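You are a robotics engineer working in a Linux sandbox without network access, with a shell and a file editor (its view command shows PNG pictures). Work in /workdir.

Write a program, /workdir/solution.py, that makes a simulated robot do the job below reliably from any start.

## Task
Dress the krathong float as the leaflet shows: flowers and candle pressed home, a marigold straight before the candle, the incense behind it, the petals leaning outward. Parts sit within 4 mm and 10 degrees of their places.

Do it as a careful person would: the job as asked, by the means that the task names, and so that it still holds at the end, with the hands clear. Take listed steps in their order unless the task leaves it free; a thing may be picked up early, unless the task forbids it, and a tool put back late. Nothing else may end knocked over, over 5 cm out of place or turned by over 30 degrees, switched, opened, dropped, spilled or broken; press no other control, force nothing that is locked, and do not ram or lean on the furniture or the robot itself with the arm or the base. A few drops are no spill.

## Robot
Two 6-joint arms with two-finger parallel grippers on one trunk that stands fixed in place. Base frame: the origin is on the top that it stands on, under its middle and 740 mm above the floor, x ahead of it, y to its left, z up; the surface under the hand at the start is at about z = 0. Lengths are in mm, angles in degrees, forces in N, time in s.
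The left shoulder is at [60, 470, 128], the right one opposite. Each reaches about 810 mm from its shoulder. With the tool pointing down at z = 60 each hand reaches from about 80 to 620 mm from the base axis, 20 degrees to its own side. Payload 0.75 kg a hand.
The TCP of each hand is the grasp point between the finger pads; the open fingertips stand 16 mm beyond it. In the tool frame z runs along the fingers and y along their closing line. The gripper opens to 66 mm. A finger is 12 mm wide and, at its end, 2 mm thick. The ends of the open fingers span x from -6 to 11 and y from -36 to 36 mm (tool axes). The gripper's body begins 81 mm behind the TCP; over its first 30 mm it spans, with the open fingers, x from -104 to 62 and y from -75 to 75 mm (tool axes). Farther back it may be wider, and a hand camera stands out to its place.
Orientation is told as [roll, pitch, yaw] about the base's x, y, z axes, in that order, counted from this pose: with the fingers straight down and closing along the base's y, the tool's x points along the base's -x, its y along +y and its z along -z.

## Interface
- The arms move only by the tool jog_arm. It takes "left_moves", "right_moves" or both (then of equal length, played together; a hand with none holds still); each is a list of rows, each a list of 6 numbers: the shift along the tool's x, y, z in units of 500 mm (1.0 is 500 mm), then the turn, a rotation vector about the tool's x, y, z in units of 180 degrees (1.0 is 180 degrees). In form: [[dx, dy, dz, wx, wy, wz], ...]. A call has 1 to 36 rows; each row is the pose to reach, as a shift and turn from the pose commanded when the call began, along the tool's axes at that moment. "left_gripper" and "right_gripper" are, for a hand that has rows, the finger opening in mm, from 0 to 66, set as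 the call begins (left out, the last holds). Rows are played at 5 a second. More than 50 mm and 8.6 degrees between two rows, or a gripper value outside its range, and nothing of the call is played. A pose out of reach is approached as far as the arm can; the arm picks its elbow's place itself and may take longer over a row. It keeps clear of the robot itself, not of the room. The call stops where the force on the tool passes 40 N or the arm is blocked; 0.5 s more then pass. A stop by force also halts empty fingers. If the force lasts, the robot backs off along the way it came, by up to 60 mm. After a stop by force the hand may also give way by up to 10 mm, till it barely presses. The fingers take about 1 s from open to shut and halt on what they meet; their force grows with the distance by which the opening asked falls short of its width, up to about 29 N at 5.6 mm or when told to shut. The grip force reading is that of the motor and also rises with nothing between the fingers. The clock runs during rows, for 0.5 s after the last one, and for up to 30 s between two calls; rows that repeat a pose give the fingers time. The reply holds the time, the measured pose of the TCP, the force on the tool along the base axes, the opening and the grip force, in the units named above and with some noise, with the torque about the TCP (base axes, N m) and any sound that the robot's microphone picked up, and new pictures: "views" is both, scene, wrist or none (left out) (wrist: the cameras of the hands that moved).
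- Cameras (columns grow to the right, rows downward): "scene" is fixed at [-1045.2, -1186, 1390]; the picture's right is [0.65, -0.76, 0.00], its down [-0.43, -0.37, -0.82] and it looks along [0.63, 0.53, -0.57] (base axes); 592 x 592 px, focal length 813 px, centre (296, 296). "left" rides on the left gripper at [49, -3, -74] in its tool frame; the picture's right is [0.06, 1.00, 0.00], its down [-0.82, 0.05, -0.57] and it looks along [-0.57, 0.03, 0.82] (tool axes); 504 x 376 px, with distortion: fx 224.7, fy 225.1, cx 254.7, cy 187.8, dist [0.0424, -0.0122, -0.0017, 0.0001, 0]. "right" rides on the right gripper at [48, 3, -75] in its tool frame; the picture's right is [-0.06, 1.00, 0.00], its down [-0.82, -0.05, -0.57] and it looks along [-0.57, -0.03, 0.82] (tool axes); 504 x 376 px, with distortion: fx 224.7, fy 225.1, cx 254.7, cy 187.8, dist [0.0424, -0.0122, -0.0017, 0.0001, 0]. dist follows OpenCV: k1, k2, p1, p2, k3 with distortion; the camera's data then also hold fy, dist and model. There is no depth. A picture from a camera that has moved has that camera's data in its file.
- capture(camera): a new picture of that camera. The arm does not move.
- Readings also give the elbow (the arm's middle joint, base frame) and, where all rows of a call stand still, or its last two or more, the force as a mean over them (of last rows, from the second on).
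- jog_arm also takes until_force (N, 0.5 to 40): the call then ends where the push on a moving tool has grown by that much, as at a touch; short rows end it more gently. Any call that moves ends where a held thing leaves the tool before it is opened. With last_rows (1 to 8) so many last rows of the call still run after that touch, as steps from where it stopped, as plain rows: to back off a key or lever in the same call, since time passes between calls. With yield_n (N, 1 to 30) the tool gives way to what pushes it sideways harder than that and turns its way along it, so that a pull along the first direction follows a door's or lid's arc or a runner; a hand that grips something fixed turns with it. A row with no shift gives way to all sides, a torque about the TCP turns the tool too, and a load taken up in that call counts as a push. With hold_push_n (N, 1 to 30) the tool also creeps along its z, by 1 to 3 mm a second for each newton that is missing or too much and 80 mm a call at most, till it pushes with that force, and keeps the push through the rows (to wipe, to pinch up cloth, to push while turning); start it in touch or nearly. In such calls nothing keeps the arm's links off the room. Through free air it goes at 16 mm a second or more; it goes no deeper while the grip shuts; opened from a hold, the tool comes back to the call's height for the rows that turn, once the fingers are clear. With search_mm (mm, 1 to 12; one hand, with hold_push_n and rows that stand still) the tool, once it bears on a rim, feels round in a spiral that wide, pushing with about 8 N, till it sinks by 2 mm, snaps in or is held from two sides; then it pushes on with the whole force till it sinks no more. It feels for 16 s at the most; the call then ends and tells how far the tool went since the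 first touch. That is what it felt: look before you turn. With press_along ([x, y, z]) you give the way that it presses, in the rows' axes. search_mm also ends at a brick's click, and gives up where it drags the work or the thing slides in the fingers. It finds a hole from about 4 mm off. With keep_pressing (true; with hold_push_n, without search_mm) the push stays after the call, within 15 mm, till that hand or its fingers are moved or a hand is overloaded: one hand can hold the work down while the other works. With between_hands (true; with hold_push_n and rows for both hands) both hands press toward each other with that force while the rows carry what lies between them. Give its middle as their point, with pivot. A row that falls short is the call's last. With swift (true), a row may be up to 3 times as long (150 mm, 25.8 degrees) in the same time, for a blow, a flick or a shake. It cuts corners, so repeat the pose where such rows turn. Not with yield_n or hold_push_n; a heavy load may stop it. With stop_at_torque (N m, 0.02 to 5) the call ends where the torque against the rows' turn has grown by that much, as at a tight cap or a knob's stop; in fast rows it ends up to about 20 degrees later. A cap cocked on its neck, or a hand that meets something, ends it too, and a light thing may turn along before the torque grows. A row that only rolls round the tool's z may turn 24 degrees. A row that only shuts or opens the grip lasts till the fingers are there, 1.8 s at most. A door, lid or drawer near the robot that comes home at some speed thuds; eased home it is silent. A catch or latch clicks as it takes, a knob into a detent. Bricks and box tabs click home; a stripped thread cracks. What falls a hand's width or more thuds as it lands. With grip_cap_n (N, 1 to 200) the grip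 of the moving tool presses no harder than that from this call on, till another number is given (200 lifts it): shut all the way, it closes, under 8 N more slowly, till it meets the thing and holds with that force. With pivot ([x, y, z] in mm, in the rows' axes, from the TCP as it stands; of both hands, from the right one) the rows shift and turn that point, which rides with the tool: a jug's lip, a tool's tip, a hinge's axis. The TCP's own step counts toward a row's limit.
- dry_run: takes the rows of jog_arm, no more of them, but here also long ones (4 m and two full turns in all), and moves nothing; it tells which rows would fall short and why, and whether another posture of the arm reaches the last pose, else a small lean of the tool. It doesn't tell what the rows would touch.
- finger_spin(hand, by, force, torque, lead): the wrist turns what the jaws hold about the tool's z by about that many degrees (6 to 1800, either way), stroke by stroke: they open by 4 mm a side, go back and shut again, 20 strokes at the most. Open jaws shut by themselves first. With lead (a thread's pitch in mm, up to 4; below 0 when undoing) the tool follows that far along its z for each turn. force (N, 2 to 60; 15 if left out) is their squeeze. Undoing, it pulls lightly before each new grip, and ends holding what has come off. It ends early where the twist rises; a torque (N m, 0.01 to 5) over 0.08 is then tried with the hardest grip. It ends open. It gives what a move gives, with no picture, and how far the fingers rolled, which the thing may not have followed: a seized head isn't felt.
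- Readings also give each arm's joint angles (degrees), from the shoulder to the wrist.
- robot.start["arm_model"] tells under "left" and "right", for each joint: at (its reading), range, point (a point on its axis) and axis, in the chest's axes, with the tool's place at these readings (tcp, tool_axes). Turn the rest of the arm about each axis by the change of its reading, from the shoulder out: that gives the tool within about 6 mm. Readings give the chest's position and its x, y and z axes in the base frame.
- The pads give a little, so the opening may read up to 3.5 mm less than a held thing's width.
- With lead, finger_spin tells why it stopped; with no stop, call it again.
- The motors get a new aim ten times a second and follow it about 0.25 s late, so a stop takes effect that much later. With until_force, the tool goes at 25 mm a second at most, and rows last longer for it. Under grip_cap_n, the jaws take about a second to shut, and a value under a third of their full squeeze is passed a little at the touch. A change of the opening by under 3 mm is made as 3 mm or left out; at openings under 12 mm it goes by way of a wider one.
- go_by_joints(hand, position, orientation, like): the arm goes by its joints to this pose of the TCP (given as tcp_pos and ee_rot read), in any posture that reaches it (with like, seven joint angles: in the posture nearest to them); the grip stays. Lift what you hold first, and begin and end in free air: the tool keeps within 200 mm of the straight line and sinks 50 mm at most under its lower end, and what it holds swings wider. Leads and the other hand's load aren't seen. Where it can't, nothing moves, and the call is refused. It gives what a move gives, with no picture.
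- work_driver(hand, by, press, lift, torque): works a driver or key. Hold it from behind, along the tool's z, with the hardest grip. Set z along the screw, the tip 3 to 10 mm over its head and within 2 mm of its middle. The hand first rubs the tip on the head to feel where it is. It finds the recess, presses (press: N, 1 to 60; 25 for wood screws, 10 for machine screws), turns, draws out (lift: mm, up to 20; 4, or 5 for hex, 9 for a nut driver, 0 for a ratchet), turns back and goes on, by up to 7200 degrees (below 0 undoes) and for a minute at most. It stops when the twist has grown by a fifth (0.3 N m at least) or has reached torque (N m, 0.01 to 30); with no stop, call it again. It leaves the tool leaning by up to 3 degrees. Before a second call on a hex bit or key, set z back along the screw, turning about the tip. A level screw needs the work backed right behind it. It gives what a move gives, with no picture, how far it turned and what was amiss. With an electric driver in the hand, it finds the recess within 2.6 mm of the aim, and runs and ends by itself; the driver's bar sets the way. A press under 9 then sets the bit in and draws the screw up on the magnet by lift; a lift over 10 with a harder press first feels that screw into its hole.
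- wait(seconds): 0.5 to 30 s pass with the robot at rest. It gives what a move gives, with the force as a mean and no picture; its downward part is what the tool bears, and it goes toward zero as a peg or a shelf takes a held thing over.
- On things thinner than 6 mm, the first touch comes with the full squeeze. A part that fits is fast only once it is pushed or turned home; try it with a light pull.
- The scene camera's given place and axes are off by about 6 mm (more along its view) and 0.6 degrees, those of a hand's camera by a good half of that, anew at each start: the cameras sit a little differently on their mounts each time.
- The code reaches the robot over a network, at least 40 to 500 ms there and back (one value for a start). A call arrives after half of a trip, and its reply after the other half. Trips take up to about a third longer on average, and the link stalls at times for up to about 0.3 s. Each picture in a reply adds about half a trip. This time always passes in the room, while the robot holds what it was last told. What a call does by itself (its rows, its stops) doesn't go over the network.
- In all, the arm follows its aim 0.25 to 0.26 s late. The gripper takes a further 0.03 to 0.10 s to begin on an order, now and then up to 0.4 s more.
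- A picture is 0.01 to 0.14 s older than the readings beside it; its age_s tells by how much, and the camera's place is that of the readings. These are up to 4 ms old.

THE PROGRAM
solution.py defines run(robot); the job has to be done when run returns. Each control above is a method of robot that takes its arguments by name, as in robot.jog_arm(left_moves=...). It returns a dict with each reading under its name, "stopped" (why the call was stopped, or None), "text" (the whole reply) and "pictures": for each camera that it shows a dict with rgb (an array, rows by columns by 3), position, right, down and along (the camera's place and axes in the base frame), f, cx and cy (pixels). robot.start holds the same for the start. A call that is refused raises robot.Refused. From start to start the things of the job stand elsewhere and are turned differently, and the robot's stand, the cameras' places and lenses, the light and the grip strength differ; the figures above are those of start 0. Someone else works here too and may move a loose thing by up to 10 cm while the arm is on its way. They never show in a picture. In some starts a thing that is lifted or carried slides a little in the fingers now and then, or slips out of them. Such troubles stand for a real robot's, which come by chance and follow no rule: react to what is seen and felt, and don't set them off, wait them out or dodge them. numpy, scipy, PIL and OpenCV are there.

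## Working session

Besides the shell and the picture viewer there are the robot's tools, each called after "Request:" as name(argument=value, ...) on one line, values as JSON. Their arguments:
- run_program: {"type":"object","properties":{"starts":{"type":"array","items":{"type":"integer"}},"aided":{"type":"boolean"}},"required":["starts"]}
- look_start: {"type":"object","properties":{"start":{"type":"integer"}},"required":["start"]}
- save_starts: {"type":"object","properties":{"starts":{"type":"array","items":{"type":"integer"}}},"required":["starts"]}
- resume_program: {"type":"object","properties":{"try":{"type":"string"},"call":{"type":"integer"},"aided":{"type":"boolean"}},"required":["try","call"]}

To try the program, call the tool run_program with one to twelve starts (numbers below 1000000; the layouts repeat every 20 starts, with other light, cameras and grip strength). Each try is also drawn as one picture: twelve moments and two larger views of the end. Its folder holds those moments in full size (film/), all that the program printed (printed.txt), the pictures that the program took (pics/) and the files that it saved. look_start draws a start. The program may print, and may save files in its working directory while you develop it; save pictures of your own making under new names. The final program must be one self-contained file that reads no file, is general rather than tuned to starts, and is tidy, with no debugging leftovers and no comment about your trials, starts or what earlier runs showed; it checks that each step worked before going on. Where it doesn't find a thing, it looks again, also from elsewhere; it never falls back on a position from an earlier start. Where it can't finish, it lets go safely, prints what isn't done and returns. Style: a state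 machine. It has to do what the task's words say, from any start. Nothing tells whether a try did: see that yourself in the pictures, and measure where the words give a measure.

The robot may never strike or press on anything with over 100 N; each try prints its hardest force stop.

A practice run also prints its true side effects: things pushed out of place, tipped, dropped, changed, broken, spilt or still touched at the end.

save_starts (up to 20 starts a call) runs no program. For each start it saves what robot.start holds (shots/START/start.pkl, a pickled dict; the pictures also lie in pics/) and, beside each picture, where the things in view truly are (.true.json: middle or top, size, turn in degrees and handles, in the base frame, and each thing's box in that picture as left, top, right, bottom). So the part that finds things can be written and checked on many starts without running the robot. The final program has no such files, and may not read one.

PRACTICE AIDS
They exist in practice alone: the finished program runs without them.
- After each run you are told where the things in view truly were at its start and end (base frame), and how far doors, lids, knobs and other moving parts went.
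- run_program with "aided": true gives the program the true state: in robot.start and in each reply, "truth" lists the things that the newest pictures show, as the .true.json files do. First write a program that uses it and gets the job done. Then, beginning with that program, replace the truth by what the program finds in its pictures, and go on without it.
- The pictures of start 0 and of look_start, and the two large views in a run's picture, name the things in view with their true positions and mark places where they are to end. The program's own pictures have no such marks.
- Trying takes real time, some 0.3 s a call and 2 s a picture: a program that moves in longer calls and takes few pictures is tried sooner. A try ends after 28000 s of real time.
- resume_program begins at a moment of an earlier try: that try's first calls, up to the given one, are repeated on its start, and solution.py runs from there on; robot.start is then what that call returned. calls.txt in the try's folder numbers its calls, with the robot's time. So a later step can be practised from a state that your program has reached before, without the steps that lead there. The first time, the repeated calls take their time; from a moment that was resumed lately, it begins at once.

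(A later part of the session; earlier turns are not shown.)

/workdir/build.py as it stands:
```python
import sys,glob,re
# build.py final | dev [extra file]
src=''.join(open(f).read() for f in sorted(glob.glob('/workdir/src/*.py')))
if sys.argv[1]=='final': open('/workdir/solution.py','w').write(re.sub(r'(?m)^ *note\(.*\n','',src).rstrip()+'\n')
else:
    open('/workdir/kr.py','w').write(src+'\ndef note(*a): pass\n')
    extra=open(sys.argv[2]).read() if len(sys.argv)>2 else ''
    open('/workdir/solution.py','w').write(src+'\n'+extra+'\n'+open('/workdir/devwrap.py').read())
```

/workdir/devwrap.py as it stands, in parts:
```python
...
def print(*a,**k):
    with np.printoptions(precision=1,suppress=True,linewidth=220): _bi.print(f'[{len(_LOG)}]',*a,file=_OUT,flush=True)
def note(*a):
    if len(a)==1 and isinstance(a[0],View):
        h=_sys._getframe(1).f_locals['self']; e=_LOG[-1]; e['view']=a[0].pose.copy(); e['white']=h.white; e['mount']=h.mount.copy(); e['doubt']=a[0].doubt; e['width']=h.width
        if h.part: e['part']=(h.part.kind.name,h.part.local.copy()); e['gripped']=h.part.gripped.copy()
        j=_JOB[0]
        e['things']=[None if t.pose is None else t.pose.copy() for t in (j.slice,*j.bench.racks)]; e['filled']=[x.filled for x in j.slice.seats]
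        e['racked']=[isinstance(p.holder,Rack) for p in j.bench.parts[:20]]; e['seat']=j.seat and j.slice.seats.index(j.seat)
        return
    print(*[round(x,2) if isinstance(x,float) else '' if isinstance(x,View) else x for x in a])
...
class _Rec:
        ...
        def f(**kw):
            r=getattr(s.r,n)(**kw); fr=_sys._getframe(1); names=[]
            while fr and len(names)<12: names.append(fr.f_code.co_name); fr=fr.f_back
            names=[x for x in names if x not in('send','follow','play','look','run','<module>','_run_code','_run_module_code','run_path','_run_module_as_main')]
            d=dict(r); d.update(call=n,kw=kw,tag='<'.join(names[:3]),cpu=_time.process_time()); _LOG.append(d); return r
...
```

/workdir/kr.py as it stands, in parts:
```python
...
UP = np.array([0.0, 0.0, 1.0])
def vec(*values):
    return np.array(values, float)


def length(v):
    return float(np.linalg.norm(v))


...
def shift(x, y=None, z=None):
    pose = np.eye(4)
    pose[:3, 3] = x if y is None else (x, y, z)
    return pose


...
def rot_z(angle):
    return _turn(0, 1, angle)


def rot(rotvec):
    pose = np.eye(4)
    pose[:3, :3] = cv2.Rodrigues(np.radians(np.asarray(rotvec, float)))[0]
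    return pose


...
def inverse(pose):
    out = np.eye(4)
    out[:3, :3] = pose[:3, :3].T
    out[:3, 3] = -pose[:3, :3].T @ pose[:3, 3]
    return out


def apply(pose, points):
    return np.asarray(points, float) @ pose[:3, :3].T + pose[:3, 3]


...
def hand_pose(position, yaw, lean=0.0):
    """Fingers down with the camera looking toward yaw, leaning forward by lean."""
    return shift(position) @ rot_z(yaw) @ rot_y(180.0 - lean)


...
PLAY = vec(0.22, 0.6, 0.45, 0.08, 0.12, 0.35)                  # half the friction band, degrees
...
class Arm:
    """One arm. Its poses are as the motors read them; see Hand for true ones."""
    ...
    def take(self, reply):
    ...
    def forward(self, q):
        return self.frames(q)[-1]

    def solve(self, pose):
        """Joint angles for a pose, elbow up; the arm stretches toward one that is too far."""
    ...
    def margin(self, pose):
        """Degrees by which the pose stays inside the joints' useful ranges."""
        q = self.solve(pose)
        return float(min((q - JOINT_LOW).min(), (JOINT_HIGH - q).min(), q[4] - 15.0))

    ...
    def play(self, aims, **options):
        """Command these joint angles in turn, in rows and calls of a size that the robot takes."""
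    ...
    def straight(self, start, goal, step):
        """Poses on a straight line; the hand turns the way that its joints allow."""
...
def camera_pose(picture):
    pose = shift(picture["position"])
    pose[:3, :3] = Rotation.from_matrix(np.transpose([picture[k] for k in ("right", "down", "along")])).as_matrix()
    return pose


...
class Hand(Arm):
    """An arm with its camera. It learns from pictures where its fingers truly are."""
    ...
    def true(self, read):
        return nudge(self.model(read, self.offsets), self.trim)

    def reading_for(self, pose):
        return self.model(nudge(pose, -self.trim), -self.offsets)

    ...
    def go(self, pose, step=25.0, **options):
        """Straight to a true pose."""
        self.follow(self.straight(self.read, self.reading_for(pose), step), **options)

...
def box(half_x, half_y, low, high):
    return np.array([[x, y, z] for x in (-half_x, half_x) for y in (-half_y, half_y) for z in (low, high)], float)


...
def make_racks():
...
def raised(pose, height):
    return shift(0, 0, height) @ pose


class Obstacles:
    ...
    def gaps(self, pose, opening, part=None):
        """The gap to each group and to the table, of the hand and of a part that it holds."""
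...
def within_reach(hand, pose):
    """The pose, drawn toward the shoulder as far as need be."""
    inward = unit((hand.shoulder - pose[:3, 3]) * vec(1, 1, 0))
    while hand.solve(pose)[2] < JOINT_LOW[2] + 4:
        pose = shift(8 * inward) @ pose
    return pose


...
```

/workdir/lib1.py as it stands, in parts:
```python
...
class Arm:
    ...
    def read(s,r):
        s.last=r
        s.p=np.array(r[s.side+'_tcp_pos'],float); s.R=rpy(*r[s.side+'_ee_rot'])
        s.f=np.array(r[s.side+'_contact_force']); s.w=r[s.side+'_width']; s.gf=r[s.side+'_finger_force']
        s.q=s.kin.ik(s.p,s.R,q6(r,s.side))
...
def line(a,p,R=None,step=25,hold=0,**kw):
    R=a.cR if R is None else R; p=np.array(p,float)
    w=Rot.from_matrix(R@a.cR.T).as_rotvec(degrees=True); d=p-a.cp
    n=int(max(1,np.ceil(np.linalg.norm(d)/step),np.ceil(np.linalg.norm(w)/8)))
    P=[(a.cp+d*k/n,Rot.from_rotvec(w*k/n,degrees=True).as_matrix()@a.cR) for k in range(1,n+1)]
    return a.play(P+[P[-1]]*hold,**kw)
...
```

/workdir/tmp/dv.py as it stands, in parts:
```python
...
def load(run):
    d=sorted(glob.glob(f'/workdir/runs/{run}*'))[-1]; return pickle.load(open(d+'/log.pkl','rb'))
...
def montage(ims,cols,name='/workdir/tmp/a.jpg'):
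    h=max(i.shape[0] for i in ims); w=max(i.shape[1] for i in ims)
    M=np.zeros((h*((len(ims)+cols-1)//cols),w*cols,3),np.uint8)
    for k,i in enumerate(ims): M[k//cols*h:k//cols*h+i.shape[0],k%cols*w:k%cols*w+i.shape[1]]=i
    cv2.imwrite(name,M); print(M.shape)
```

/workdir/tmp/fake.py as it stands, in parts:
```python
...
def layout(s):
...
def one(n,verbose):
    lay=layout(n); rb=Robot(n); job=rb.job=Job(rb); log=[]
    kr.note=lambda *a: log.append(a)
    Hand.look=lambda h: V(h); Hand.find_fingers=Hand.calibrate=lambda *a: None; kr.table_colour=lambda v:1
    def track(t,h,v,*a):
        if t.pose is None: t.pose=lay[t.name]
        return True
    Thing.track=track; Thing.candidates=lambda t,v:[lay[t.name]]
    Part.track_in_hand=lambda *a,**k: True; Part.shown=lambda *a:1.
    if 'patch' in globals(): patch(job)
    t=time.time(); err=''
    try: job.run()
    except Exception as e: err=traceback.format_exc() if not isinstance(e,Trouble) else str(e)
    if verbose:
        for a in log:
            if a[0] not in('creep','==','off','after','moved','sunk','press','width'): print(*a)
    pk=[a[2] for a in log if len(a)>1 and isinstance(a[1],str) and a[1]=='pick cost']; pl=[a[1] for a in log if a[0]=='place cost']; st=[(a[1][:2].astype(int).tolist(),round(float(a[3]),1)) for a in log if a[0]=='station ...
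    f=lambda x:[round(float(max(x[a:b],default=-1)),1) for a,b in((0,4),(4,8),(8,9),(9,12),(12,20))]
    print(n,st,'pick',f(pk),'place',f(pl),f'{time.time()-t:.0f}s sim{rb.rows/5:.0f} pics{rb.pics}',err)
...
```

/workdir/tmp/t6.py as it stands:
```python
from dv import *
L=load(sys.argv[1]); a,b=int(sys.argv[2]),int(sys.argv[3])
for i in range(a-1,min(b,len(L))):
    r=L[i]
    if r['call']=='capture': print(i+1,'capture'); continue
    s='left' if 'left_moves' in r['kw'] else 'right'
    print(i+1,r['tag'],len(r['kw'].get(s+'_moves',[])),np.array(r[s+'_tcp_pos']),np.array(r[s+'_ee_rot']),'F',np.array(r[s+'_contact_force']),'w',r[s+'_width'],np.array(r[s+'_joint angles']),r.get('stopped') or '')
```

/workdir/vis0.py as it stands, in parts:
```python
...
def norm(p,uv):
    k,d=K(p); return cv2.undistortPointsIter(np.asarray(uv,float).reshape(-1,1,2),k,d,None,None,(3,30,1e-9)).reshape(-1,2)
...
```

```bash
cd /workdir && tail -12 runs/018_start5/notes.txt | cut -c1-200; cd tmp; python t6.py 018_start5 20 30; cat > t7.py <<'E'
from fake import *
import fake
old=kr.route
def route(hand,goal,obs):
    try: return old(hand,goal,obs)
    except Trouble:
        start=hand.read; g=hand.reading_for(goal)
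        print('start',start[:3,3],hand.solve(start),'goal',g[:3,3],hand.solve(g))
        for rise in (0,50,100):
            height=max(start[2,3],g[2,3])+rise
            first,last=(within_reach(hand,raised(p,height-p[2,3])) for p in (start,g))
            mid=[within_reach(hand,p) for p in hand.straight(first,last,30)]
            print(rise,[ (round(hand.margin(p)),round(obs.gaps(hand.true(p),max(hand.width,20),hand.part)[:-2].min()),int(obs.gaps(hand.true(p),max(hand.width,20),hand.part)[:-2].argmin())) for p in mid])
        raise
kr.route=route
for n in (1,8,5): one(n,False)
E
python t7.py
```

```text
[15] agree 91 89 192 12 19 0
[15] slice [373.1 154.8] 166.2 trim [-6.2  0.3  1.5] n 307 doubt [0.72, 0.75, 0.28, 0.29, 0.29, 0.11]
[15] offsets [ 0.   0.   0.1 -0.8  1.2 -0.4] mount [-3.2 -0.5  5.4]
[17] agree 91 95 165 12 20 0
[17] slice [370.9 154.5] 167.0 trim [ 0.2  0.  -0.1] n 280 doubt [0.95, 0.94, 0.66, 0.29, 0.29, 0.14]
[19] agree 70 70 0 70 70
[19] petal rack [314.4 379.5] 8.4 trim [ 1.4 -0.2 -0.1] n 70 doubt [1.89, 2.03, 1.15, 0.56, 0.47, 0.27]
[28] agree 3 87 32 0 20 17
[28] agree 3 72 17 1 20 16
[28] agree 64 81 117 6 20 1
[28] slice [361.7 166. ] 169.7 trim [-8.   0.   4.4] n 193 doubt [1.38, 1.02, 1.24, 0.4, 0.39, 0.26]
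[28] TROUBLE there is no clear way for the right hand
20 travel<use<survey 6 [246.1 421.4 257.2] [  0.9  -0.8 -15. ] F [-3.3  1.1 -3.3] w 65.9 [ 15.6 -31.8   0.  113.6  -0.9  97.4   0.5] 
21 travel<look_at<overview 6 [ 268.8 -340.   252.2] [-0.1 -5.2 32.2] F [3.1 0.7 3.1] w 65.9 [ 32.  -24.7   0.  109.8  -0.1  89.7  -0.2] 
22 capture
23 travel<look_at<overview 9 [ 283.  -187.3  243.1] [-0.5 -4.1 51.8] F [-2.6 -2.2 -1.4] w 65.9 [52.  -2.5  0.  90.3 -0.5 88.2  0.1] 
24 capture
25 travel<look_at<overview 9 [270.7 -25.2 249.9] [-0.4 -4.9 65. ] F [-2.5 -5.6 -3.6] w 65.9 [ 64.8  26.1   0.   48.8  -0.4 100.2  -0.3] 
26 capture
27 travel<look_at<find 7 [325.6  53.8 211. ] [  0.1 -19.6  63.4] F [ 6.5 13.   4.7] w 65.9 [63.  37.   0.  40.   0.2 83.5 -0.5] 
28 capture
1 [([250, 15], 0.0), ([230, 110], 0.3)] pick [0.6, 1.2, 0.0, 0.0, 0.1] place [0.3, 1.2, 0.0, 0.0, 0.0] 10s sim707 pics126 
8 [([160, 55], 1.9)] pick [0.6, 9.6, 0.0, 0.0, -1.0] place [0.3, 6.8, 0.0, 0.0, -1.0] 5s sim444 pics74 
5 [([235, 95], 0.3)] pick [0.6, 1.3, 0.0, 1.0, -1.0] place [0.3, 1.1, 0.0, 99.7, -1.0] 5s sim459 pics79 
```

```bash
cd /workdir/tmp && python - <<'E'
import re
s=open('fake.py').read()
s=s.replace("    f=lambda x:[round","    err+=' '.join(str(a[1]) for a in log if a[0]=='TROUBLE')\n    f=lambda x:[round")
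open('fake.py','w').write(s)
E
cd .. && python build.py dev && cd tmp && nproc && (for n in $(seq 0 19); do echo $n; done | xargs -P 8 -I{} python -c "
from fake import *
one({},False)" | sort -n | cut -c1-220)
```

```text
2
0 [([255, 5], 0.0), ([230, 95], 0.3)] pick [0.6, 1.4, 0.0, 0.1, 0.0] place [0.3, 1.4, 0.0, 0.1, 0.0] 41s sim737 pics126 
1 [([250, 15], 0.0), ([230, 110], 0.3)] pick [0.6, 1.2, 0.0, 0.0, 0.1] place [0.3, 1.2, 0.0, 0.0, 0.0] 38s sim707 pics126 
2 [([250, 15], 0.0), ([230, 95], 0.3)] pick [0.6, 1.3, 0.0, 0.0, 0.2] place [0.3, 1.2, 0.0, 0.0, 0.0] 38s sim713 pics126 
3 [([240, 80], 0.4)] pick [0.6, 1.4, 0.0, 0.0, 0.2] place [0.3, 1.2, 0.0, 0.0, 0.2] 36s sim722 pics123 
4 [([225, 105], 0.2)] pick [0.6, 1.4, 0.0, 0.4, -1.0] place [0.3, 1.2, 0.0, 102.2, -1.0] 18s sim426 pics74 no seat for the incense can be reached
5 [([235, 95], 0.3)] pick [0.6, 1.3, 0.0, 1.0, -1.0] place [0.3, 1.1, 0.0, 99.7, -1.0] 20s sim459 pics79 no seat for the incense can be reached
6 [([255, 5], 0.0), ([235, 90], 0.5)] pick [0.6, 1.2, 0.0, 0.0, 0.1] place [0.3, 1.1, 0.0, 0.0, 0.0] 36s sim714 pics126 
7 [([250, 10], 0.0), ([230, 110], 0.3)] pick [0.6, 1.4, 0.0, 0.0, 0.1] place [0.3, 1.3, 0.0, 0.0, 0.0] 37s sim728 pics126 
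8 [([160, 55], 1.9)] pick [0.6, 9.6, 0.0, 0.0, -1.0] place [0.3, 6.8, 0.0, 0.0, -1.0] 21s sim444 pics74 the fingers do not get round the incense
9 [([235, 90], 0.3)] pick [0.6, 1.5, 0.0, 0.0, 0.1] place [0.3, 1.1, 0.0, 0.0, 0.0] 39s sim691 pics123 
10 [] pick [0.6, 1.2, 0.0, 0.0, -1.0] place [0.3, 1.1, 0.0, 0.0, -1.0] 21s sim451 pics76 the fingers do not get round the incense
11 [([300, -15], 0.0), ([225, 110], 0.4)] pick [0.6, 1.3, 0.0, 0.0, 0.1] place [0.3, 1.1, 0.0, 0.0, 0.0] 39s sim739 pics126 
12 [([225, 50], 0.4), ([225, 110], 0.4)] pick [0.6, 1.3, 0.0, 0.1, 0.1] place [0.3, 1.5, 0.0, 0.1, 0.0] 42s sim731 pics126 
13 [([290, -10], 0.0), ([225, 110], 0.3)] pick [0.6, 1.4, 0.0, 0.1, 0.1] place [0.3, 1.2, 0.0, 0.2, 0.0] 40s sim726 pics126 
14 [([185, 50], 0.2), ([225, 110], 0.3)] pick [0.6, 2.3, 0.0, 0.0, 0.9] place [0.3, 2.0, 0.0, 0.0, 0.0] 39s sim712 pics126 
15 [([225, 90], 0.0)] pick [0.6, 1.8, 0.0, 0.3, 0.5] place [0.3, 1.6, 0.0, 0.1, 0.0] 34s sim690 pics123 
16 [] pick [0.6, 1.4, 0.0, 0.0, -1.0] place [0.3, 1.1, 0.0, 0.0, -1.0] 21s sim437 pics76 the fingers do not get round the incense
17 [([255, 5], 0.0)] pick [0.6, 1.5, 0.0, 0.0, -1.0] place [0.3, 1.4, 0.0, 0.0, -1.0] 21s sim458 pics79 the fingers do not get round the incense
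18 [([230, 55], 0.1), ([230, 110], 0.3)] pick [0.6, 1.3, 0.0, 0.1, 0.5] place [0.3, 1.2, 0.0, 0.2, 0.0] 23s sim723 pics126 
19 [([250, 20], 0.1), ([225, 110], 0.3)] pick [0.6, 1.4, 0.0, 0.0, 0.1] place [0.3, 1.2, 0.0, 0.0, 0.0] 22s sim749 pics126 
```

```bash
cd /workdir/tmp && cat > lay.py <<'E'
from fake import *
ims=[]
for n in range(20):
    L=layout(n); im=np.full((230,400,3),255,np.uint8); f=lambda p:(int(200-p[1]*.36),int(215-p[0]*.36))
    for R,c in zip(make_racks(),((0,140,255),(40,60,120),(0,160,0))):
        P=apply(L[R.name],box(*R.half,0,0)[[0,2,6,4]]); cv2.polylines(im,[np.array([f(p) for p in P])],True,c,2)
    S=L['slice']; cv2.circle(im,f(S[:3,3]),32,(0,0,0),1); cv2.line(im,f(S[:3,3]),f(apply(S,vec(0,-89,0))),(0,0,255),1)
    cv2.circle(im,f((0,0)),18,(90,90,90),-1); cv2.circle(im,f((60,-470)),int(545*.36),(255,200,200),1); cv2.circle(im,f((60,470)),int(430*.36),(200,200,255),1)
    cv2.putText(im,f'{n} ({S[0,3]:.0f},{S[1,3]:.0f})',(4,14),0,.45,(0,0,0),1); cv2.rectangle(im,(0,0),(399,229),(200,200,200)); ims.append(im)
montage(ims,4)
E
python lay.py
```

```text
(1150, 1600, 3)
```

View /workdir/tmp/a.jpg

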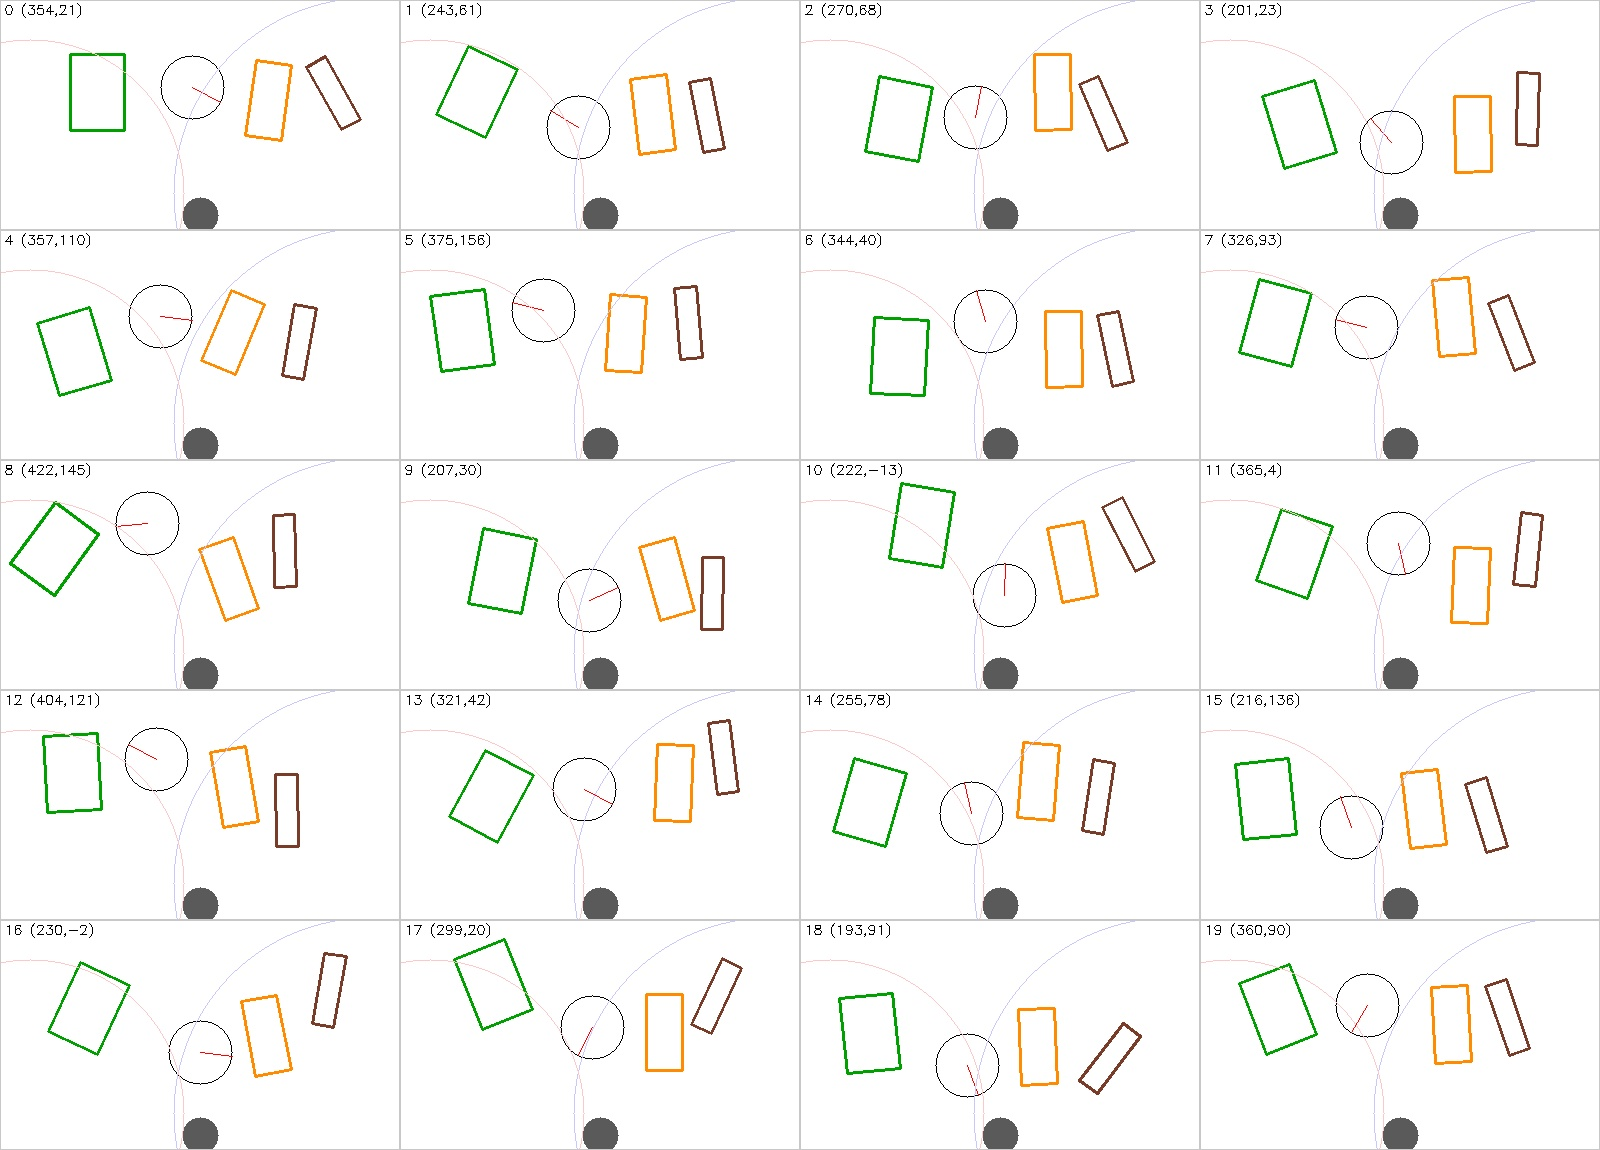

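```bash
cd /workdir/tmp && python fake.py 10 | tail -3 | cut -c1-200; python - <<'E'
from fake import *
old=Hand.creep
def creep(h,p,g,**k):
    b=g-apply(h.pose,p); q=h.solve(h.read); old(h,p,g,**k); e=g-apply(h.pose,p)
    if length(e)>3: print(b,q,h.solve(h.read)-q,e)
Hand.creep=creep
one(10,False)
E
grep -E "creep|width|off |entered|BLOCKED|pick cost" ../runs/018_start2/notes.txt | sed -n '1,200p' | awk '/candle pick/,0' | cut -c1-110 | head -75
```

```text
incense pick cost 0.0 [ 457.1 -323.6    4. ] [ 22.4   5.8 101.1  -5.3  59.9  21.6]
TROUBLE the fingers do not get round the incense
10 [] pick [0.6, 1.2, 0.0, 0.0, -1.0] place [0.3, 1.1, 0.0, 0.0, -1.0] 5s sim451 pics76 the fingers do not get round the incense
[ -0.2  -0.4 -12.5] [ 87.1   8.5 113.5 -43.9  45.1  84.6] [ 0.   1.   0.  -0.3 -0.5  0. ] [-0.1 -1.1 -5.4]
[  4.2   2.  -10.5] [ 20.   -4.7 111.9  -1.6  59.3   6.3] [ 0.   1.2 -0.   0.1 -1.2  0. ] [ 0.1  0.  -4. ]
[  0.1   0.1 -14.3] [22.4  4.9 99.5 -5.2 62.1 21.3] [-0.   1.  -0.   0.   0.1 -0. ] [ 0.2  0.1 -6.5]
10 [] pick [0.6, 1.2, 0.0, 0.0, -1.0] place [0.3, 1.1, 0.0, 0.0, -1.0] 5s sim451 pics76 the fingers do not get round the incense
[243] candle pick cost 0.01 [ 222.9 -317.4    6. ] [ 62.4  -1.9 129.8 -22.2  77.3 145.8]
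[247] creep [ 2.8  0.5 -0.6] left over [ 0.8 -1.2 -0.6]
[248] width 12.8 [-1.2  0.4 -0.4 -1.9  1.5 -0.4]
[251] off [ 1.2 -0.4 27. ] turn [-0.9 -0.7  0.1]
[253] off [-2.8  0.5 13.1] turn [-0.4  1.2  0.2]
[254] creep [ 0.9 -0.7 -0.3] left over [ 0.5 -1.9 -5.2]
[255] off [-0.4  1.6 11. ] turn [-0.5  0.7  0.5]
[256] creep [ 0.  -0.2  0.3] left over [-0.1  0.9  0.5]
[257] creep [ 1.5  0.1 -0.7] left over [-0.9 -1.6 -6.8]
[258] entered [1.  1.6 3.3] [-3.  -8.4  9.3]
[258] BLOCKED
[259] off [0.8 1.8 3.3] turn [-1.   0.1  0.8]
[263] off [ 0.6  0.3 15.1] turn [ 0.1  0.  -0.2]
[264] creep [ 1.   0.1 -0.2] left over [ 0.6 -0.1 -2.4]
[265] off [-0.4 -0.4  8.6] turn [-0.4  0.3 -0.1]
[266] creep [ 1.3 -0.1 -0.6] left over [-0.6 -2.2 -3.3]
[267] entered [ 0.7  2.2 -0.2] [-4.2 -8.6  4.9]
[267] BLOCKED
[268] off [0.9 2.1 0.1] turn [-0.8 -0.2  0.4]
[272] off [-0.6 -1.1 14.9] turn [-0.3  0.1 -0. ]
[273] creep [ 1.  -0.1 -0.6] left over [-0.9 -2.  -2.4]
[274] off [0.9 1.7 8.3] turn [-0.   0.1  0.5]
[275] creep [0.  0.1 0.5] left over [ 0.3 -0.2  0.4]
[276] creep [ 1.3 -0.1 -0.4] left over [-0.5 -1.2 -2. ]
[277] entered [ 0.3  0.2 -3.2] [-2.3 -5.3  1.3]
[283] incense pick cost 0.0 [ 357.8 -262.1    4. ] [ 36.8  -5.1 114.4  -4.2  57.2  16.5]
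[287] creep [1.4 0.2 0. ] left over [-0.9  0.5  0.2]
[288] width 3.5 [ 0.6  0.5 -0.2 -0.9  1.7  0.1]
[291] off [ 4.1 -0.4 34.4] turn [-0.6 -0.  -0.3]
[293] off [-0.6 -1.3  9. ] turn [-0.4  0.  -0.2]
[294] creep [ 0.4 -0.  -0.3] left over [ 0.2 -1.2 -0.8]
[295] off [-0.3  1.5  6.8] turn [ 0.1 -0.  -0.1]
[296] creep [ 0.  -0.1  0.2] left over [-1.2  0.3  0.1]
[297] creep [ 1.1  0.2 -0.3] left over [ 1.1 -2.4 -2.6]
[298] entered [-1.   2.4 -0.9] [-0.2 -0.6  6.3]
[298] BLOCKED
[299] off [-1.5  2.8 -0.9] turn [-0.   0.3 -0.1]
[303] off [-0.8  0.6 13.5] turn [-0.3  0.1  0.1]
[304] creep [ 0.8 -0.2 -0.1] left over [-2.8 -2.  -4.7]
[305] off [ 2.3  2.2 10.7] turn [-0.4 -0.3  0.1]
[306] creep [0.  0.3 0.5] left over [0.5 3.1 1. ]
[307] creep [ 1.5  0.1 -0.9] left over [ 0.1 -2.5 -3.6]
[308] entered [-0.2  2.7  0. ] [-2.6 -6.8  4.2]
[308] BLOCKED
[309] off [-0.3  3.   0. ] turn [-0.8  0.3  0.2]
[313] off [-1.6 -1.2 13.5] turn [-0.4  0.3  0.1]
[314] creep [ 0.8 -0.2 -0.5] left over [-2.2 -1.4 -3. ]
[315] off [1.5 0.9 9. ] turn [-0.4 -0.1  0. ]
[316] creep [0.  0.2 0.3] left over [2.1 2.3 0.7]
[317] creep [ 1.3 -0.2 -0.9] left over [-2.4 -3.8 -3.4]
[318] entered [ 2.5  3.4 -0.1] [-0.1 -0.2  6.2]
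[318] BLOCKED
[319] off [1.8 3.2 0.1] turn [-0.3  0.1  0.2]
[323] off [ 0.5  0.1 13.1] turn [-0.   0.2 -0.3]
[324] creep [ 0.8  0.1 -0.1] left over [-0.8  0.6 -1.2]
[325] off [ 0.1 -0.6  7.4] turn [-0.7  0.4 -0.3]
[326] creep [ 0.  -0.  -0.2] left over [ 0.2  0.3 -1.5]
[327] creep [ 1.4 -0.  -0.4] left over [-1.7 -2.6 -3.1]
[328] entered [ 2.3  3.4 -0.4] [-2.5 -7.9  2.2]
[328] BLOCKED
[329] off [ 1.7  3.7 -0.2] turn [-0.4  0.3 -0.1]
[333] off [ 1.2  0.2 13.3] turn [-0.6  0.3 -0.2]
[334] creep [ 0.8  0.2 -0.1] left over [-0.3  0.2 -3.5]
[335] off [-0.1 -0.1  9.6] turn [-0.7  0.5 -0.2]
[336] creep [0.  0.2 0.1] left over [0.6 2.1 0.6]
[337] creep [ 1.4  0.  -0.8] left over [-1.8 -4.1 -3.3]
[338] entered [ 0.7  4.4 -0.3] [-2.5 -8.8  4. ]
[338] BLOCKED
[339] off [ 0.3  3.6 -0.2] turn [-1.   0.5 -0.2]
[343] off [ 0.  -1.4 13.8] turn [-0.8  0.3  0.3]
[344] creep [ 0.9  0.1 -0.4] left over [-0.4 -2.5 -1.9]
[345] off [-0.2  2.2  7.8] turn [-0.5  0.5  0.2]
[346] creep [ 0.  -0.4  0.4] left over [-0.3  2.2  0.6]
[347] creep [ 1.2  0.2 -0.7] left over [-1.1 -4.1 -3.2]
[348] entered [ 2.3  3.4 -0.3] [-3.2 -6.6  2.7]
```

```bash
cd /workdir/tmp && cat > cmd.py <<'E'
from dv import *
class RB: pass
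def series(run,side):
    L=load(run); d=sorted(glob.glob(f'/workdir/runs/{run}*'))[-1]; rb=RB(); rb.start=pickle.load(open(d+'/start.pkl','rb')); a=Arm(rb,side); out=[]
    for i,r in enumerate(L):
        if side+'_moves' not in r['kw']: continue
        q0=a.solve(a.read); c0=a.solve(a.command); rows=np.array(r['kw'][side+'_moves'])
        C=[a.command@shift(x[:3]*500)@rot(x[3:]*180) for x in rows]; a.take(r); a.command=a.read.copy() if r['stopped'] else C[-1]
        out.append(dict(i=i+1,tag=r['tag'],q0=q0,c0=c0,c=np.array([a.solve(x) for x in C]),q=a.solve(a.read),F=a.force,read=a.read))
    return out
if __name__=='__main__':
    np.set_printoptions(precision=2,suppress=True,linewidth=220,sign=' ',floatmode='fixed')
    for e in series(sys.argv[1],sys.argv[2]):
        if int(sys.argv[3])<=e['i']<=int(sys.argv[4]): print(e['i'],e['tag'][:11].ljust(11),'aim',e['c'][-1]-e['c0'],'got',e['q']-e['q0'],'lag',e['c'][-1]-e['q'])
E
python cmd.py 018_start2 right 302 347 | grep -v -E "relax|back"
```

```text
302 go<align    aim [-0.08 -1.89  3.58 -0.63 -2.49  0.35] got [-0.01 -0.07  1.87 -0.43 -1.56 -0.05] lag [-0.27 -1.69  1.21  0.19 -0.67 -0.08]
304 creep<align aim [ 0.00  2.02 -0.45 -0.17 -0.15  0.00] got [-0.01  0.20  0.28 -0.40 -0.77  0.03] lag [-0.27  0.14  0.48  0.43 -0.04 -0.11]
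306 creep<enter aim [ 0.00 -0.60 -0.00  0.41  0.74 -0.00] got [-0.01 -0.05  0.13  0.19  0.90 -0.00] lag [-0.26 -0.41  0.35  0.65 -0.21 -0.11]
307 creep<enter aim [ 0.00  2.08 -0.00  0.09 -1.18  0.00] got [-0.03  1.17 -0.11  0.29 -1.14 -0.05] lag [-0.22  0.50  0.46  0.44 -0.25 -0.06]
308 lean_on<ent aim [ 0.00  0.27 -0.00  0.00  0.00 -0.00] got [ 0.02  0.04 -0.05 -0.00  0.01  0.02] lag [-0.24  0.73  0.51  0.44 -0.25 -0.08]
312 go<align    aim [-0.07 -4.04  7.00 -0.43 -4.52  1.11] got [-0.04 -2.98  6.59 -0.22 -4.50  0.35] lag [-0.28 -1.39  0.72  0.18 -0.30  0.38]
314 creep<align aim [ 0.00  2.05 -0.45 -0.19 -0.50 -0.35] got [ 0.03  0.54  0.03 -0.59 -0.71  0.19] lag [-0.31  0.12  0.24  0.58 -0.10 -0.16]
316 creep<enter aim [-0.00 -0.60 -0.00  0.33  0.56  0.00] got [-0.05 -0.10  0.19  0.56  0.68 -0.08] lag [-0.26 -0.39  0.05  0.34 -0.22 -0.08]
317 creep<enter aim [ 0.00  1.93 -0.00 -0.37 -1.10 -0.00] got [ 0.04  1.05 -0.07 -0.46 -1.47 -0.01] lag [-0.31  0.49  0.12  0.43  0.15 -0.07]
318 lean_on<ent aim [ 0.00  0.27 -0.00 -0.00  0.00  0.00] got [-0.01  0.03 -0.05  0.00  0.02 -0.01] lag [-0.30  0.73  0.17  0.43  0.13 -0.06]
322 go<align    aim [ 0.07 -3.62  6.81  0.34 -4.13  1.14] got [-0.00 -2.60  6.59  0.26 -4.51  0.63] lag [-0.21 -1.46  0.76  0.54 -0.20  0.04]
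324 creep<align aim [ 0.00  1.97 -0.45  0.08 -0.14 -0.35] got [-0.02  0.52  0.14  0.06 -0.15 -0.00] lag [-0.19 -0.01  0.18  0.57 -0.19 -0.31]
326 creep<enter aim [ 0.00 -0.60 -0.00 -0.09 -0.24  0.00] got [ 0.01  0.06 -0.36  0.07  0.17 -0.01] lag [-0.20 -0.67  0.54  0.41 -0.60 -0.30]
327 creep<enter aim [ 0.00  1.96  0.00 -0.01 -0.43  0.00] got [-0.01  1.13 -0.11 -0.13 -0.77  0.02] lag [-0.19  0.16  0.65  0.54 -0.26 -0.33]
328 lean_on<ent aim [ 0.00  0.27 -0.00  0.00  0.00 -0.00] got [ 0.00  0.02 -0.04 -0.00  0.02  0.00] lag [-0.19  0.40  0.69  0.54 -0.28 -0.33]
332 go<align    aim [ 0.36 -2.83  5.15 -0.06 -3.16  0.95] got [-0.02 -1.13  3.71 -0.02 -2.58  0.12] lag [ 0.18 -1.48  0.79  0.35 -0.51  0.26]
334 creep<align aim [-0.22  1.99 -0.45  0.27 -0.10 -0.35] got [ 0.03  0.09  0.54  0.13 -0.47  0.13] lag [-0.07  0.42 -0.20  0.49 -0.14 -0.21]
336 creep<enter aim [ 0.00 -0.60  0.00  0.18  0.30  0.00] got [-0.02 -0.04  0.10  0.25  0.39 -0.03] lag [-0.05 -0.13 -0.30  0.42 -0.22 -0.19]
337 creep<enter aim [ 0.00  1.99 -0.00  0.02 -1.00  0.00] got [ 0.02  1.18 -0.16 -0.09 -1.31  0.04] lag [-0.08  0.68 -0.14  0.53  0.08 -0.22]
338 lean_on<ent aim [ 0.00  0.27  0.00 -0.00  0.00 -0.00] got [ 0.01  0.13 -0.20 -0.00  0.07  0.01] lag [-0.09  0.82  0.05  0.53  0.02 -0.23]
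342 go<align    aim [ 0.05 -4.39  8.00 -0.20 -5.08  0.07] got [ 0.01 -2.69  6.53 -0.24 -4.39 -0.14] lag [ 0.02 -1.57  1.17  0.33 -0.81 -0.30]
344 creep<align aim [ 0.00  2.07 -0.45  0.24 -0.44  0.35] got [ 0.01  0.47  0.34  0.13 -1.06  0.00] lag [ 0.00  0.02  0.38  0.44 -0.20  0.05]
346 creep<enter aim [ 0.00 -0.60  0.00 -0.55  0.67  0.00] got [-0.00 -0.06  0.10 -0.49  0.74 -0.02] lag [ 0.01 -0.52  0.29  0.38 -0.27  0.07]
347 creep<enter aim [ 0.00  1.79 -0.00  0.33 -0.92  0.00] got [ 0.02  1.00 -0.19  0.18 -1.18  0.10] lag [-0.01  0.28  0.47  0.53 -0.01 -0.03]
```

```bash
cd /workdir/tmp && cat > t8.py <<'E'
from cmd import *
E
mv cmd.py cmds.py; cat > t8.py <<'E'
from cmds import *
np.set_printoptions(precision=2,suppress=True,linewidth=220,sign=' ',floatmode='fixed')
run='018_start2'; L=load(run); d=sorted(glob.glob(f'/workdir/runs/{run}*'))[-1]; rb=RB(); rb.start=pickle.load(open(d+'/start.pkl','rb')); a=Hand(rb,'right')
from collections import defaultdict
D=defaultdict(list); n=0
for e in series(run,'right'):
    r=L[e['i']] if e['i']<len(L) else None
    if r and r['call']=='capture':
        q=a.solve(camera_pose(r['pictures']['right'])@inverse(a.stated_mount)); v=e['c'][-1]-(e['c'][-2] if len(e['c'])>1 else e['c0'])
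        D[e['tag'][:12]].append(q-e['q'])
        if 300<e['i']<347 and 'go' in e['tag']: print(e['i'],'last step',v,'after',q-e['q'],'lag',e['c'][-1]-q,r['pictures']['right']['age_s'])
for k,v in D.items(): print(k,len(v),np.sqrt(np.mean(np.square(v),0)))
print([r['clock'] for r in L[300:308] if 'clock' in r])
E
python t8.py
```

```text
302 last step [-0.04 -0.33  1.32 -0.28 -1.12  0.00] after [ 0.04 -0.07  0.13  0.04 -0.15  0.04] lag [-0.31 -1.62  1.08  0.15 -0.52 -0.12] 0.113
312 last step [-0.03 -1.37  2.95 -0.18 -2.09  0.21] after [ 0.04 -0.08  0.15 -0.13 -0.03  0.06] lag [-0.32 -1.31  0.57  0.31 -0.27  0.32] 0.106
322 last step [ 0.04 -1.16  2.86  0.13 -1.90  0.21] after [ 0.01 -0.04  0.01  0.09  0.01 -0.02] lag [-0.22 -1.42  0.76  0.45 -0.21  0.06] 0.116
332 last step [ 0.07 -0.79  2.07 -0.03 -1.44  0.13] after [ 0.03  0.03 -0.07  0.02  0.02  0.00] lag [ 0.15 -1.51  0.87  0.33 -0.52  0.26] 0.093
342 last step [ 0.03 -1.53  3.42 -0.06 -2.35  0.04] after [ 0.03 -0.16  0.23 -0.04 -0.13  0.00] lag [-0.01 -1.42  0.94  0.38 -0.68 -0.30] 0.113
travel<look_ 13 [ 0.04  0.05  0.07  0.05  0.05  0.06]
travel<draw_ 1 [ 0.01  0.19  0.33  0.04  0.21  0.00]
travel<pick 12 [ 0.03  0.12  0.14  0.04  0.07  0.06]
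travel<carry 12 [ 0.04  0.08  0.10  0.04  0.08  0.06]
go<align 26 [ 0.04  0.12  0.19  0.06  0.13  0.05]
creep<align 26 [ 0.04  0.07  0.12  0.05  0.07  0.04]
go<release 12 [ 0.04  0.13  0.15  0.05  0.09  0.07]
lean_on<ente 14 [ 0.03  0.07  0.11  0.05  0.06  0.05]
[461.7, 462.8, 464.7, 466.2, 468.2, 469.3]
```

```bash
cd /workdir && cat > tmp/exp_settle.py <<'E'
def run(robot):
    h=Hand(robot,'right'); P=hand_pose(vec(250,-60,190),65,14)
    h.go(raised(P,30)); h.go(P,8)
    def watch(name,times):
        out=[]
        for t in times:
            if t: h.take(robot.wait(seconds=t))
            out.append((h.solve(h.command)-h.solve(h.read)).round(2).tolist())
        _bi.print(name,file=_OUT)
        for j in (0,1,2,3,4): _bi.print('  ',j+1,' '.join(f'{o[j]:5.2f}' for o in out),file=_OUT)
    watch('down',(0,.5,.5,1,2,4,8))
    h.go(raised(P,20),8); watch('up',(0,.5,.5,1,2,4,8))
    for name,d in (('q5+.3',vec(0,0,0,0,.3,0)),('q5-.3',vec(0,0,0,0,-.3,0)),('q2+.4 q1+.2 q4+.3',vec(.2,.4,0,.3,0,0)),('q2+1',vec(0,1,0,0,0,0)),('q3-.5',vec(0,0,-.5,0,0,0))):
        h.play([h.solve(h.command)+d]); watch(name,(0,.5,1,2,4))
E
python build.py dev tmp/exp_settle.py
```

```text
(no output)
```

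Request:
run_program(starts=[2], aided=true)

```text
start 2: the program ran to its end; ended at 100 s after 40 calls; force stops 0; side effects: none; picture: runs/019_start2/film.png
truly, at the start (base frame, mm): banana trunk slice middle [270.0, 68.0, 18.0], turned 80.0 degrees; folded leaf petal middle [181.0, 343.0, 50.0], turned -101.0 degrees; folded leaf petal middle [165.0, 254.0, 50.0], turned -101.0 degrees; folded leaf petal middle [239.0, 332.0, 50.0], turned -101.0 degrees; folded leaf petal middle [222.0, 243.0, 50.0], turned -101.0 degrees; folded leaf petal middle [296.0, 321.0, 50.0], turned -101.0 degrees; folded leaf petal middle [279.0, 233.0, 50.0], turned -101.0 degrees; folded leaf petal middle [353.0, 311.0, 50.0], turned -101.0 degrees; folded leaf petal middle [336.0, 222.0, 50.0], turned -101.0 degrees; incense stick middle [259.0, -296.0, 74.0], turned -67.0 degrees; incense stick middle [305.0, -277.0, 74.0], turned -67.0 degrees; incense stick middle [351.0, -257.0, 74.0], turned -67.0 degrees; marigold flower middle [258.0, -122.0, 28.0], turned -89.0 degrees; marigold flower middle [313.0, -121.0, 28.0], turned -89.0 degrees; globe amaranth flower middle [314.0, -176.0, 27.0], turned -89.0 degrees; marigold flower middle [368.0, -120.0, 28.0], turned -89.0 degrees
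truly, at the end (base frame, mm): banana trunk slice middle [270.0, 68.0, 18.0], turned 80.0 degrees; folded leaf petal middle [181.0, 343.0, 50.0], turned -101.0 degrees; folded leaf petal middle [165.0, 254.0, 50.0], turned -101.0 degrees; folded leaf petal middle [239.0, 332.0, 50.0], turned -101.0 degrees; folded leaf petal middle [222.0, 243.0, 50.0], turned -101.0 degrees; folded leaf petal middle [296.0, 321.0, 50.0], turned -101.0 degrees; folded leaf petal middle [279.0, 233.0, 50.0], turned -101.0 degrees; folded leaf petal middle [353.0, 311.0, 50.0], turned -101.0 degrees; folded leaf petal middle [336.0, 222.0, 50.0], turned -101.0 degrees; incense stick middle [259.0, -296.0, 74.0], turned -67.0 degrees; marigold flower middle [313.0, -121.0, 28.0], turned -89.0 degrees; globe amaranth flower middle [314.0, -176.0, 27.0], turned -89.0 degrees; marigold flower middle [368.0, -120.0, 28.0], turned -89.0 degrees; globe amaranth flower middle [369.0, -175.0, 27.0], turned -89.0 degrees; marigold flower middle [423.0, -119.0, 28.0], turned -89.0 degrees; globe amaranth flower middle [424.0, -174.0, 27.0], turned -89.0 degrees
   4  0.38  0.38  0.38  0.38  0.24
   5 -0.25 -0.16 -0.23 -0.17 -0.13
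```

```bash
cd /workdir && cat $(ls -d runs/* | tail -1)/notes.txt
```

```text
down
   1 -0.47 -0.38 -0.37 -0.40 -0.38 -0.29 -0.32
   2  0.54  0.54  0.51  0.49  0.45  0.41  0.32
   3  0.65  0.48  0.47  0.37  0.35  0.28  0.22
   4  0.37  0.24  0.23  0.24  0.24  0.24  0.25
   5 -0.57 -0.40 -0.45 -0.34 -0.38 -0.37 -0.42
up
   1  0.08  0.03 -0.00 -0.01 -0.04 -0.03 -0.11
   2 -0.63 -0.60 -0.54 -0.57 -0.46 -0.48 -0.37
   3 -0.37 -0.32 -0.37 -0.23 -0.22 -0.06  0.08
   4  0.39  0.51  0.51  0.52  0.53  0.50  0.52
   5 -0.34 -0.31 -0.23 -0.34 -0.26 -0.30 -0.35
q5+.3
   1 -0.13 -0.13 -0.14 -0.17 -0.18
   2 -0.36 -0.36 -0.29 -0.27 -0.20
   3  0.09  0.11  0.01  0.01 -0.01
   4  0.53  0.53  0.53  0.54  0.54
   5 -0.07 -0.09  0.04  0.02 -0.03
q5-.3
   1 -0.18 -0.18 -0.19 -0.19 -0.20
   2 -0.20 -0.13 -0.12 -0.12 -0.12
   3  0.01 -0.10 -0.09 -0.07 -0.05
   4  0.54  0.54  0.55  0.55  0.55
   5 -0.35 -0.21 -0.23 -0.24 -0.28
q2+.4 q1+.2 q4+.3
   1 -0.02  0.01 -0.01 -0.03 -0.05
   2  0.32  0.29  0.30  0.33  0.29
   3 -0.08 -0.05 -0.10 -0.18 -0.18
   4  0.57  0.46  0.47  0.47  0.45
   5 -0.09  0.02  0.06  0.11  0.06
q2+1
   1 -0.14 -0.11 -0.12 -0.14 -0.14
   2  0.40  0.29  0.33  0.28  0.22
   3 -0.21 -0.18 -0.25 -0.14 -0.04
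   4  0.38  0.37  0.37  0.38  0.38
   5 -0.22 -0.34 -0.22 -0.28 -0.32
q3-.5
   1 -0.14 -0.14 -0.14 -0.15 -0.10
   2  0.20  0.22  0.18  0.15  0.14
   3 -0.49 -0.50 -0.38 -0.32 -0.24
   4  0.38  0.38  0.38  0.38  0.24
   5 -0.25 -0.16 -0.23 -0.17 -0.13
```

```bash
cd /workdir && cat > tmp/exp_creep.py <<'E'
def creep2(self,point,goal,first,mode):
    q=self.solve(self.read)
    def moved(c): return self.forward(q+vec(0,c[0],0,c[1],c[2],0))
    def miss(c): return (apply(self.true(moved(c)),point)-goal)*vec(1,1,0.2)
    c=least_squares(miss,vec(.1,0,0),bounds=([0,-5,-4],[5,5,4])).x
    aim=self.solve(self.command)
    if first:
        aim=aim-self.load*PLAY*vec(1,1,1,0,0,1)+vec(0,0.75,0,0,0,0); self.load=vec(0,1,0,0,0,0)
    steps=int(c[0]/(0.4 if mode!=3 else 0.2))+2
    load=self.load
    aims=[aim+vec(0,c[0]*k/steps,0,c[1],c[2],0) for k in range(steps+1)]
    if mode>=2: aims+=aims[-1:]
    self.play(aims); self.load=load
def run(robot):
    rng=np.random.default_rng(1); h=Hand(robot,'right'); R={}
    for t in range(48):
        mode=t%4
        if mode==0:
            yaw=65+rng.choice([0,0,50,-50,110,-110]); lean=rng.choice([14,22,32]); pos=vec(250,-40,0)+rng.uniform(-30,30,3)*vec(1,1,0)
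            if abs(yaw-65)>80: pos+=vec(-15,-50,0)
        P=hand_pose(pos+vec(0,0,180),yaw,lean); tip=pos+vec(0,0,50); point=apply(inverse(P),tip)
        if h.margin(raised(P,40))<3: continue
        h.go(raised(shift(20,-30,0)@P,50)); h.go(raised(P,32)); h.go(raised(P,15),6); h.take(robot.wait(seconds=.5)); e=[apply(h.pose,point)-tip]
        if mode==0:
            h.creep(point,tip+6*UP); e.append(apply(h.pose,point)-tip)
            if length(e[-1][:2])>.6: h.creep(point,tip+e[-1][2]*UP)
            e.append(apply(h.pose,point)-tip); h.creep(point,tip-3.5*UP); e.append(apply(h.pose,point)-tip)
        else:
            for k,z in enumerate((8,3,-3.5)):
                creep2(h,point,tip+z*UP,k==0,mode); e.append(apply(h.pose,point)-tip)
        e=np.array(e)@rot_z(65)[:3,:3]; R.setdefault(mode,[]).append(e)
    for m,e in R.items():
        e=np.array(e); print(m,len(e),'mean',e.mean(0).tolist().__len__() and e.mean(0).ravel()); print('   std',e.std(0).ravel(),'final',np.linalg.norm(e[:,-1,:2],axis=1))
E
sed -i 's/^def note(\*a):$/def note(*a):\n    if globals().get("QUIET"): return/' devwrap.py; echo "QUIET=1" >> tmp/exp_creep.py; python build.py dev tmp/exp_creep.py
```

```text
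(no output)
```

Request:
run_program(starts=[6], aided=true)

```text
start 6: the program ran to its end; ended at 475 s after 336 calls; force stops 0; side effects: none; picture: runs/020_start6/film.png
truly, at the start (base frame, mm): banana trunk slice middle [344.0, 40.0, 18.0], turned 107.0 degrees; folded leaf petal middle [152.0, 329.0, 50.0], turned -93.0 degrees; folded leaf petal middle [147.0, 239.0, 50.0], turned -93.0 degrees; folded leaf petal middle [210.0, 326.0, 50.0], turned -93.0 degrees; folded leaf petal middle [205.0, 236.0, 50.0], turned -93.0 degrees; folded leaf petal middle [267.0, 323.0, 50.0], turned -93.0 degrees; folded leaf petal middle [263.0, 233.0, 50.0], turned -93.0 degrees; folded leaf petal middle [325.0, 319.0, 50.0], turned -93.0 degrees; folded leaf petal middle [321.0, 230.0, 50.0], turned -93.0 degrees; incense stick middle [243.0, -327.0, 74.0], turned -78.0 degrees; incense stick middle [292.0, -317.0, 74.0], turned -78.0 degrees; incense stick middle [341.0, -306.0, 74.0], turned -78.0 degrees; marigold flower middle [183.0, -152.0, 28.0], turned -89.0 degrees; globe amaranth flower middle [184.0, -207.0, 27.0], turned -89.0 degrees; marigold flower middle [238.0, -151.0, 28.0], turned -89.0 degrees; globe amaranth flower middle [239.0, -206.0, 27.0], turned -89.0 degrees
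truly, at the end (base frame, mm): banana trunk slice middle [344.0, 40.0, 18.0], turned 107.0 degrees; folded leaf petal middle [152.0, 329.0, 50.0], turned -93.0 degrees; folded leaf petal middle [147.0, 239.0, 50.0], turned -93.0 degrees; folded leaf petal middle [210.0, 326.0, 50.0], turned -93.0 degrees; folded leaf petal middle [205.0, 236.0, 50.0], turned -93.0 degrees; folded leaf petal middle [267.0, 323.0, 50.0], turned -93.0 degrees; folded leaf petal middle [263.0, 233.0, 50.0], turned -93.0 degrees; folded leaf petal middle [325.0, 319.0, 50.0], turned -93.0 degrees; folded leaf petal middle [321.0, 230.0, 50.0], turned -93.0 degrees; incense stick middle [243.0, -327.0, 74.0], turned -78.0 degrees; incense stick middle [292.0, -317.0, 74.0], turned -78.0 degrees; incense stick middle [341.0, -306.0, 74.0], turned -78.0 degrees; marigold flower middle [183.0, -152.0, 28.0], turned -89.0 degrees; globe amaranth flower middle [184.0, -207.0, 27.0], turned -89.0 degrees; marigold flower middle [238.0, -151.0, 28.0], turned -89.0 degrees; globe amaranth flower middle [239.0, -206.0, 27.0], turned -89.0 degrees
 0.1  7.8 -0.3  0.1  2.7 -0.3 -0.2 -3.5]
[336]    std [1.3 1.4 1.3 1.  0.5 1.2 1.2 0.7 1.5 1.4 0.4 1.5] final [2.9 1.6 1.7 1.2 0.7 0.8 0.5 1.  0.5 1.8 0.7 1.9]
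```

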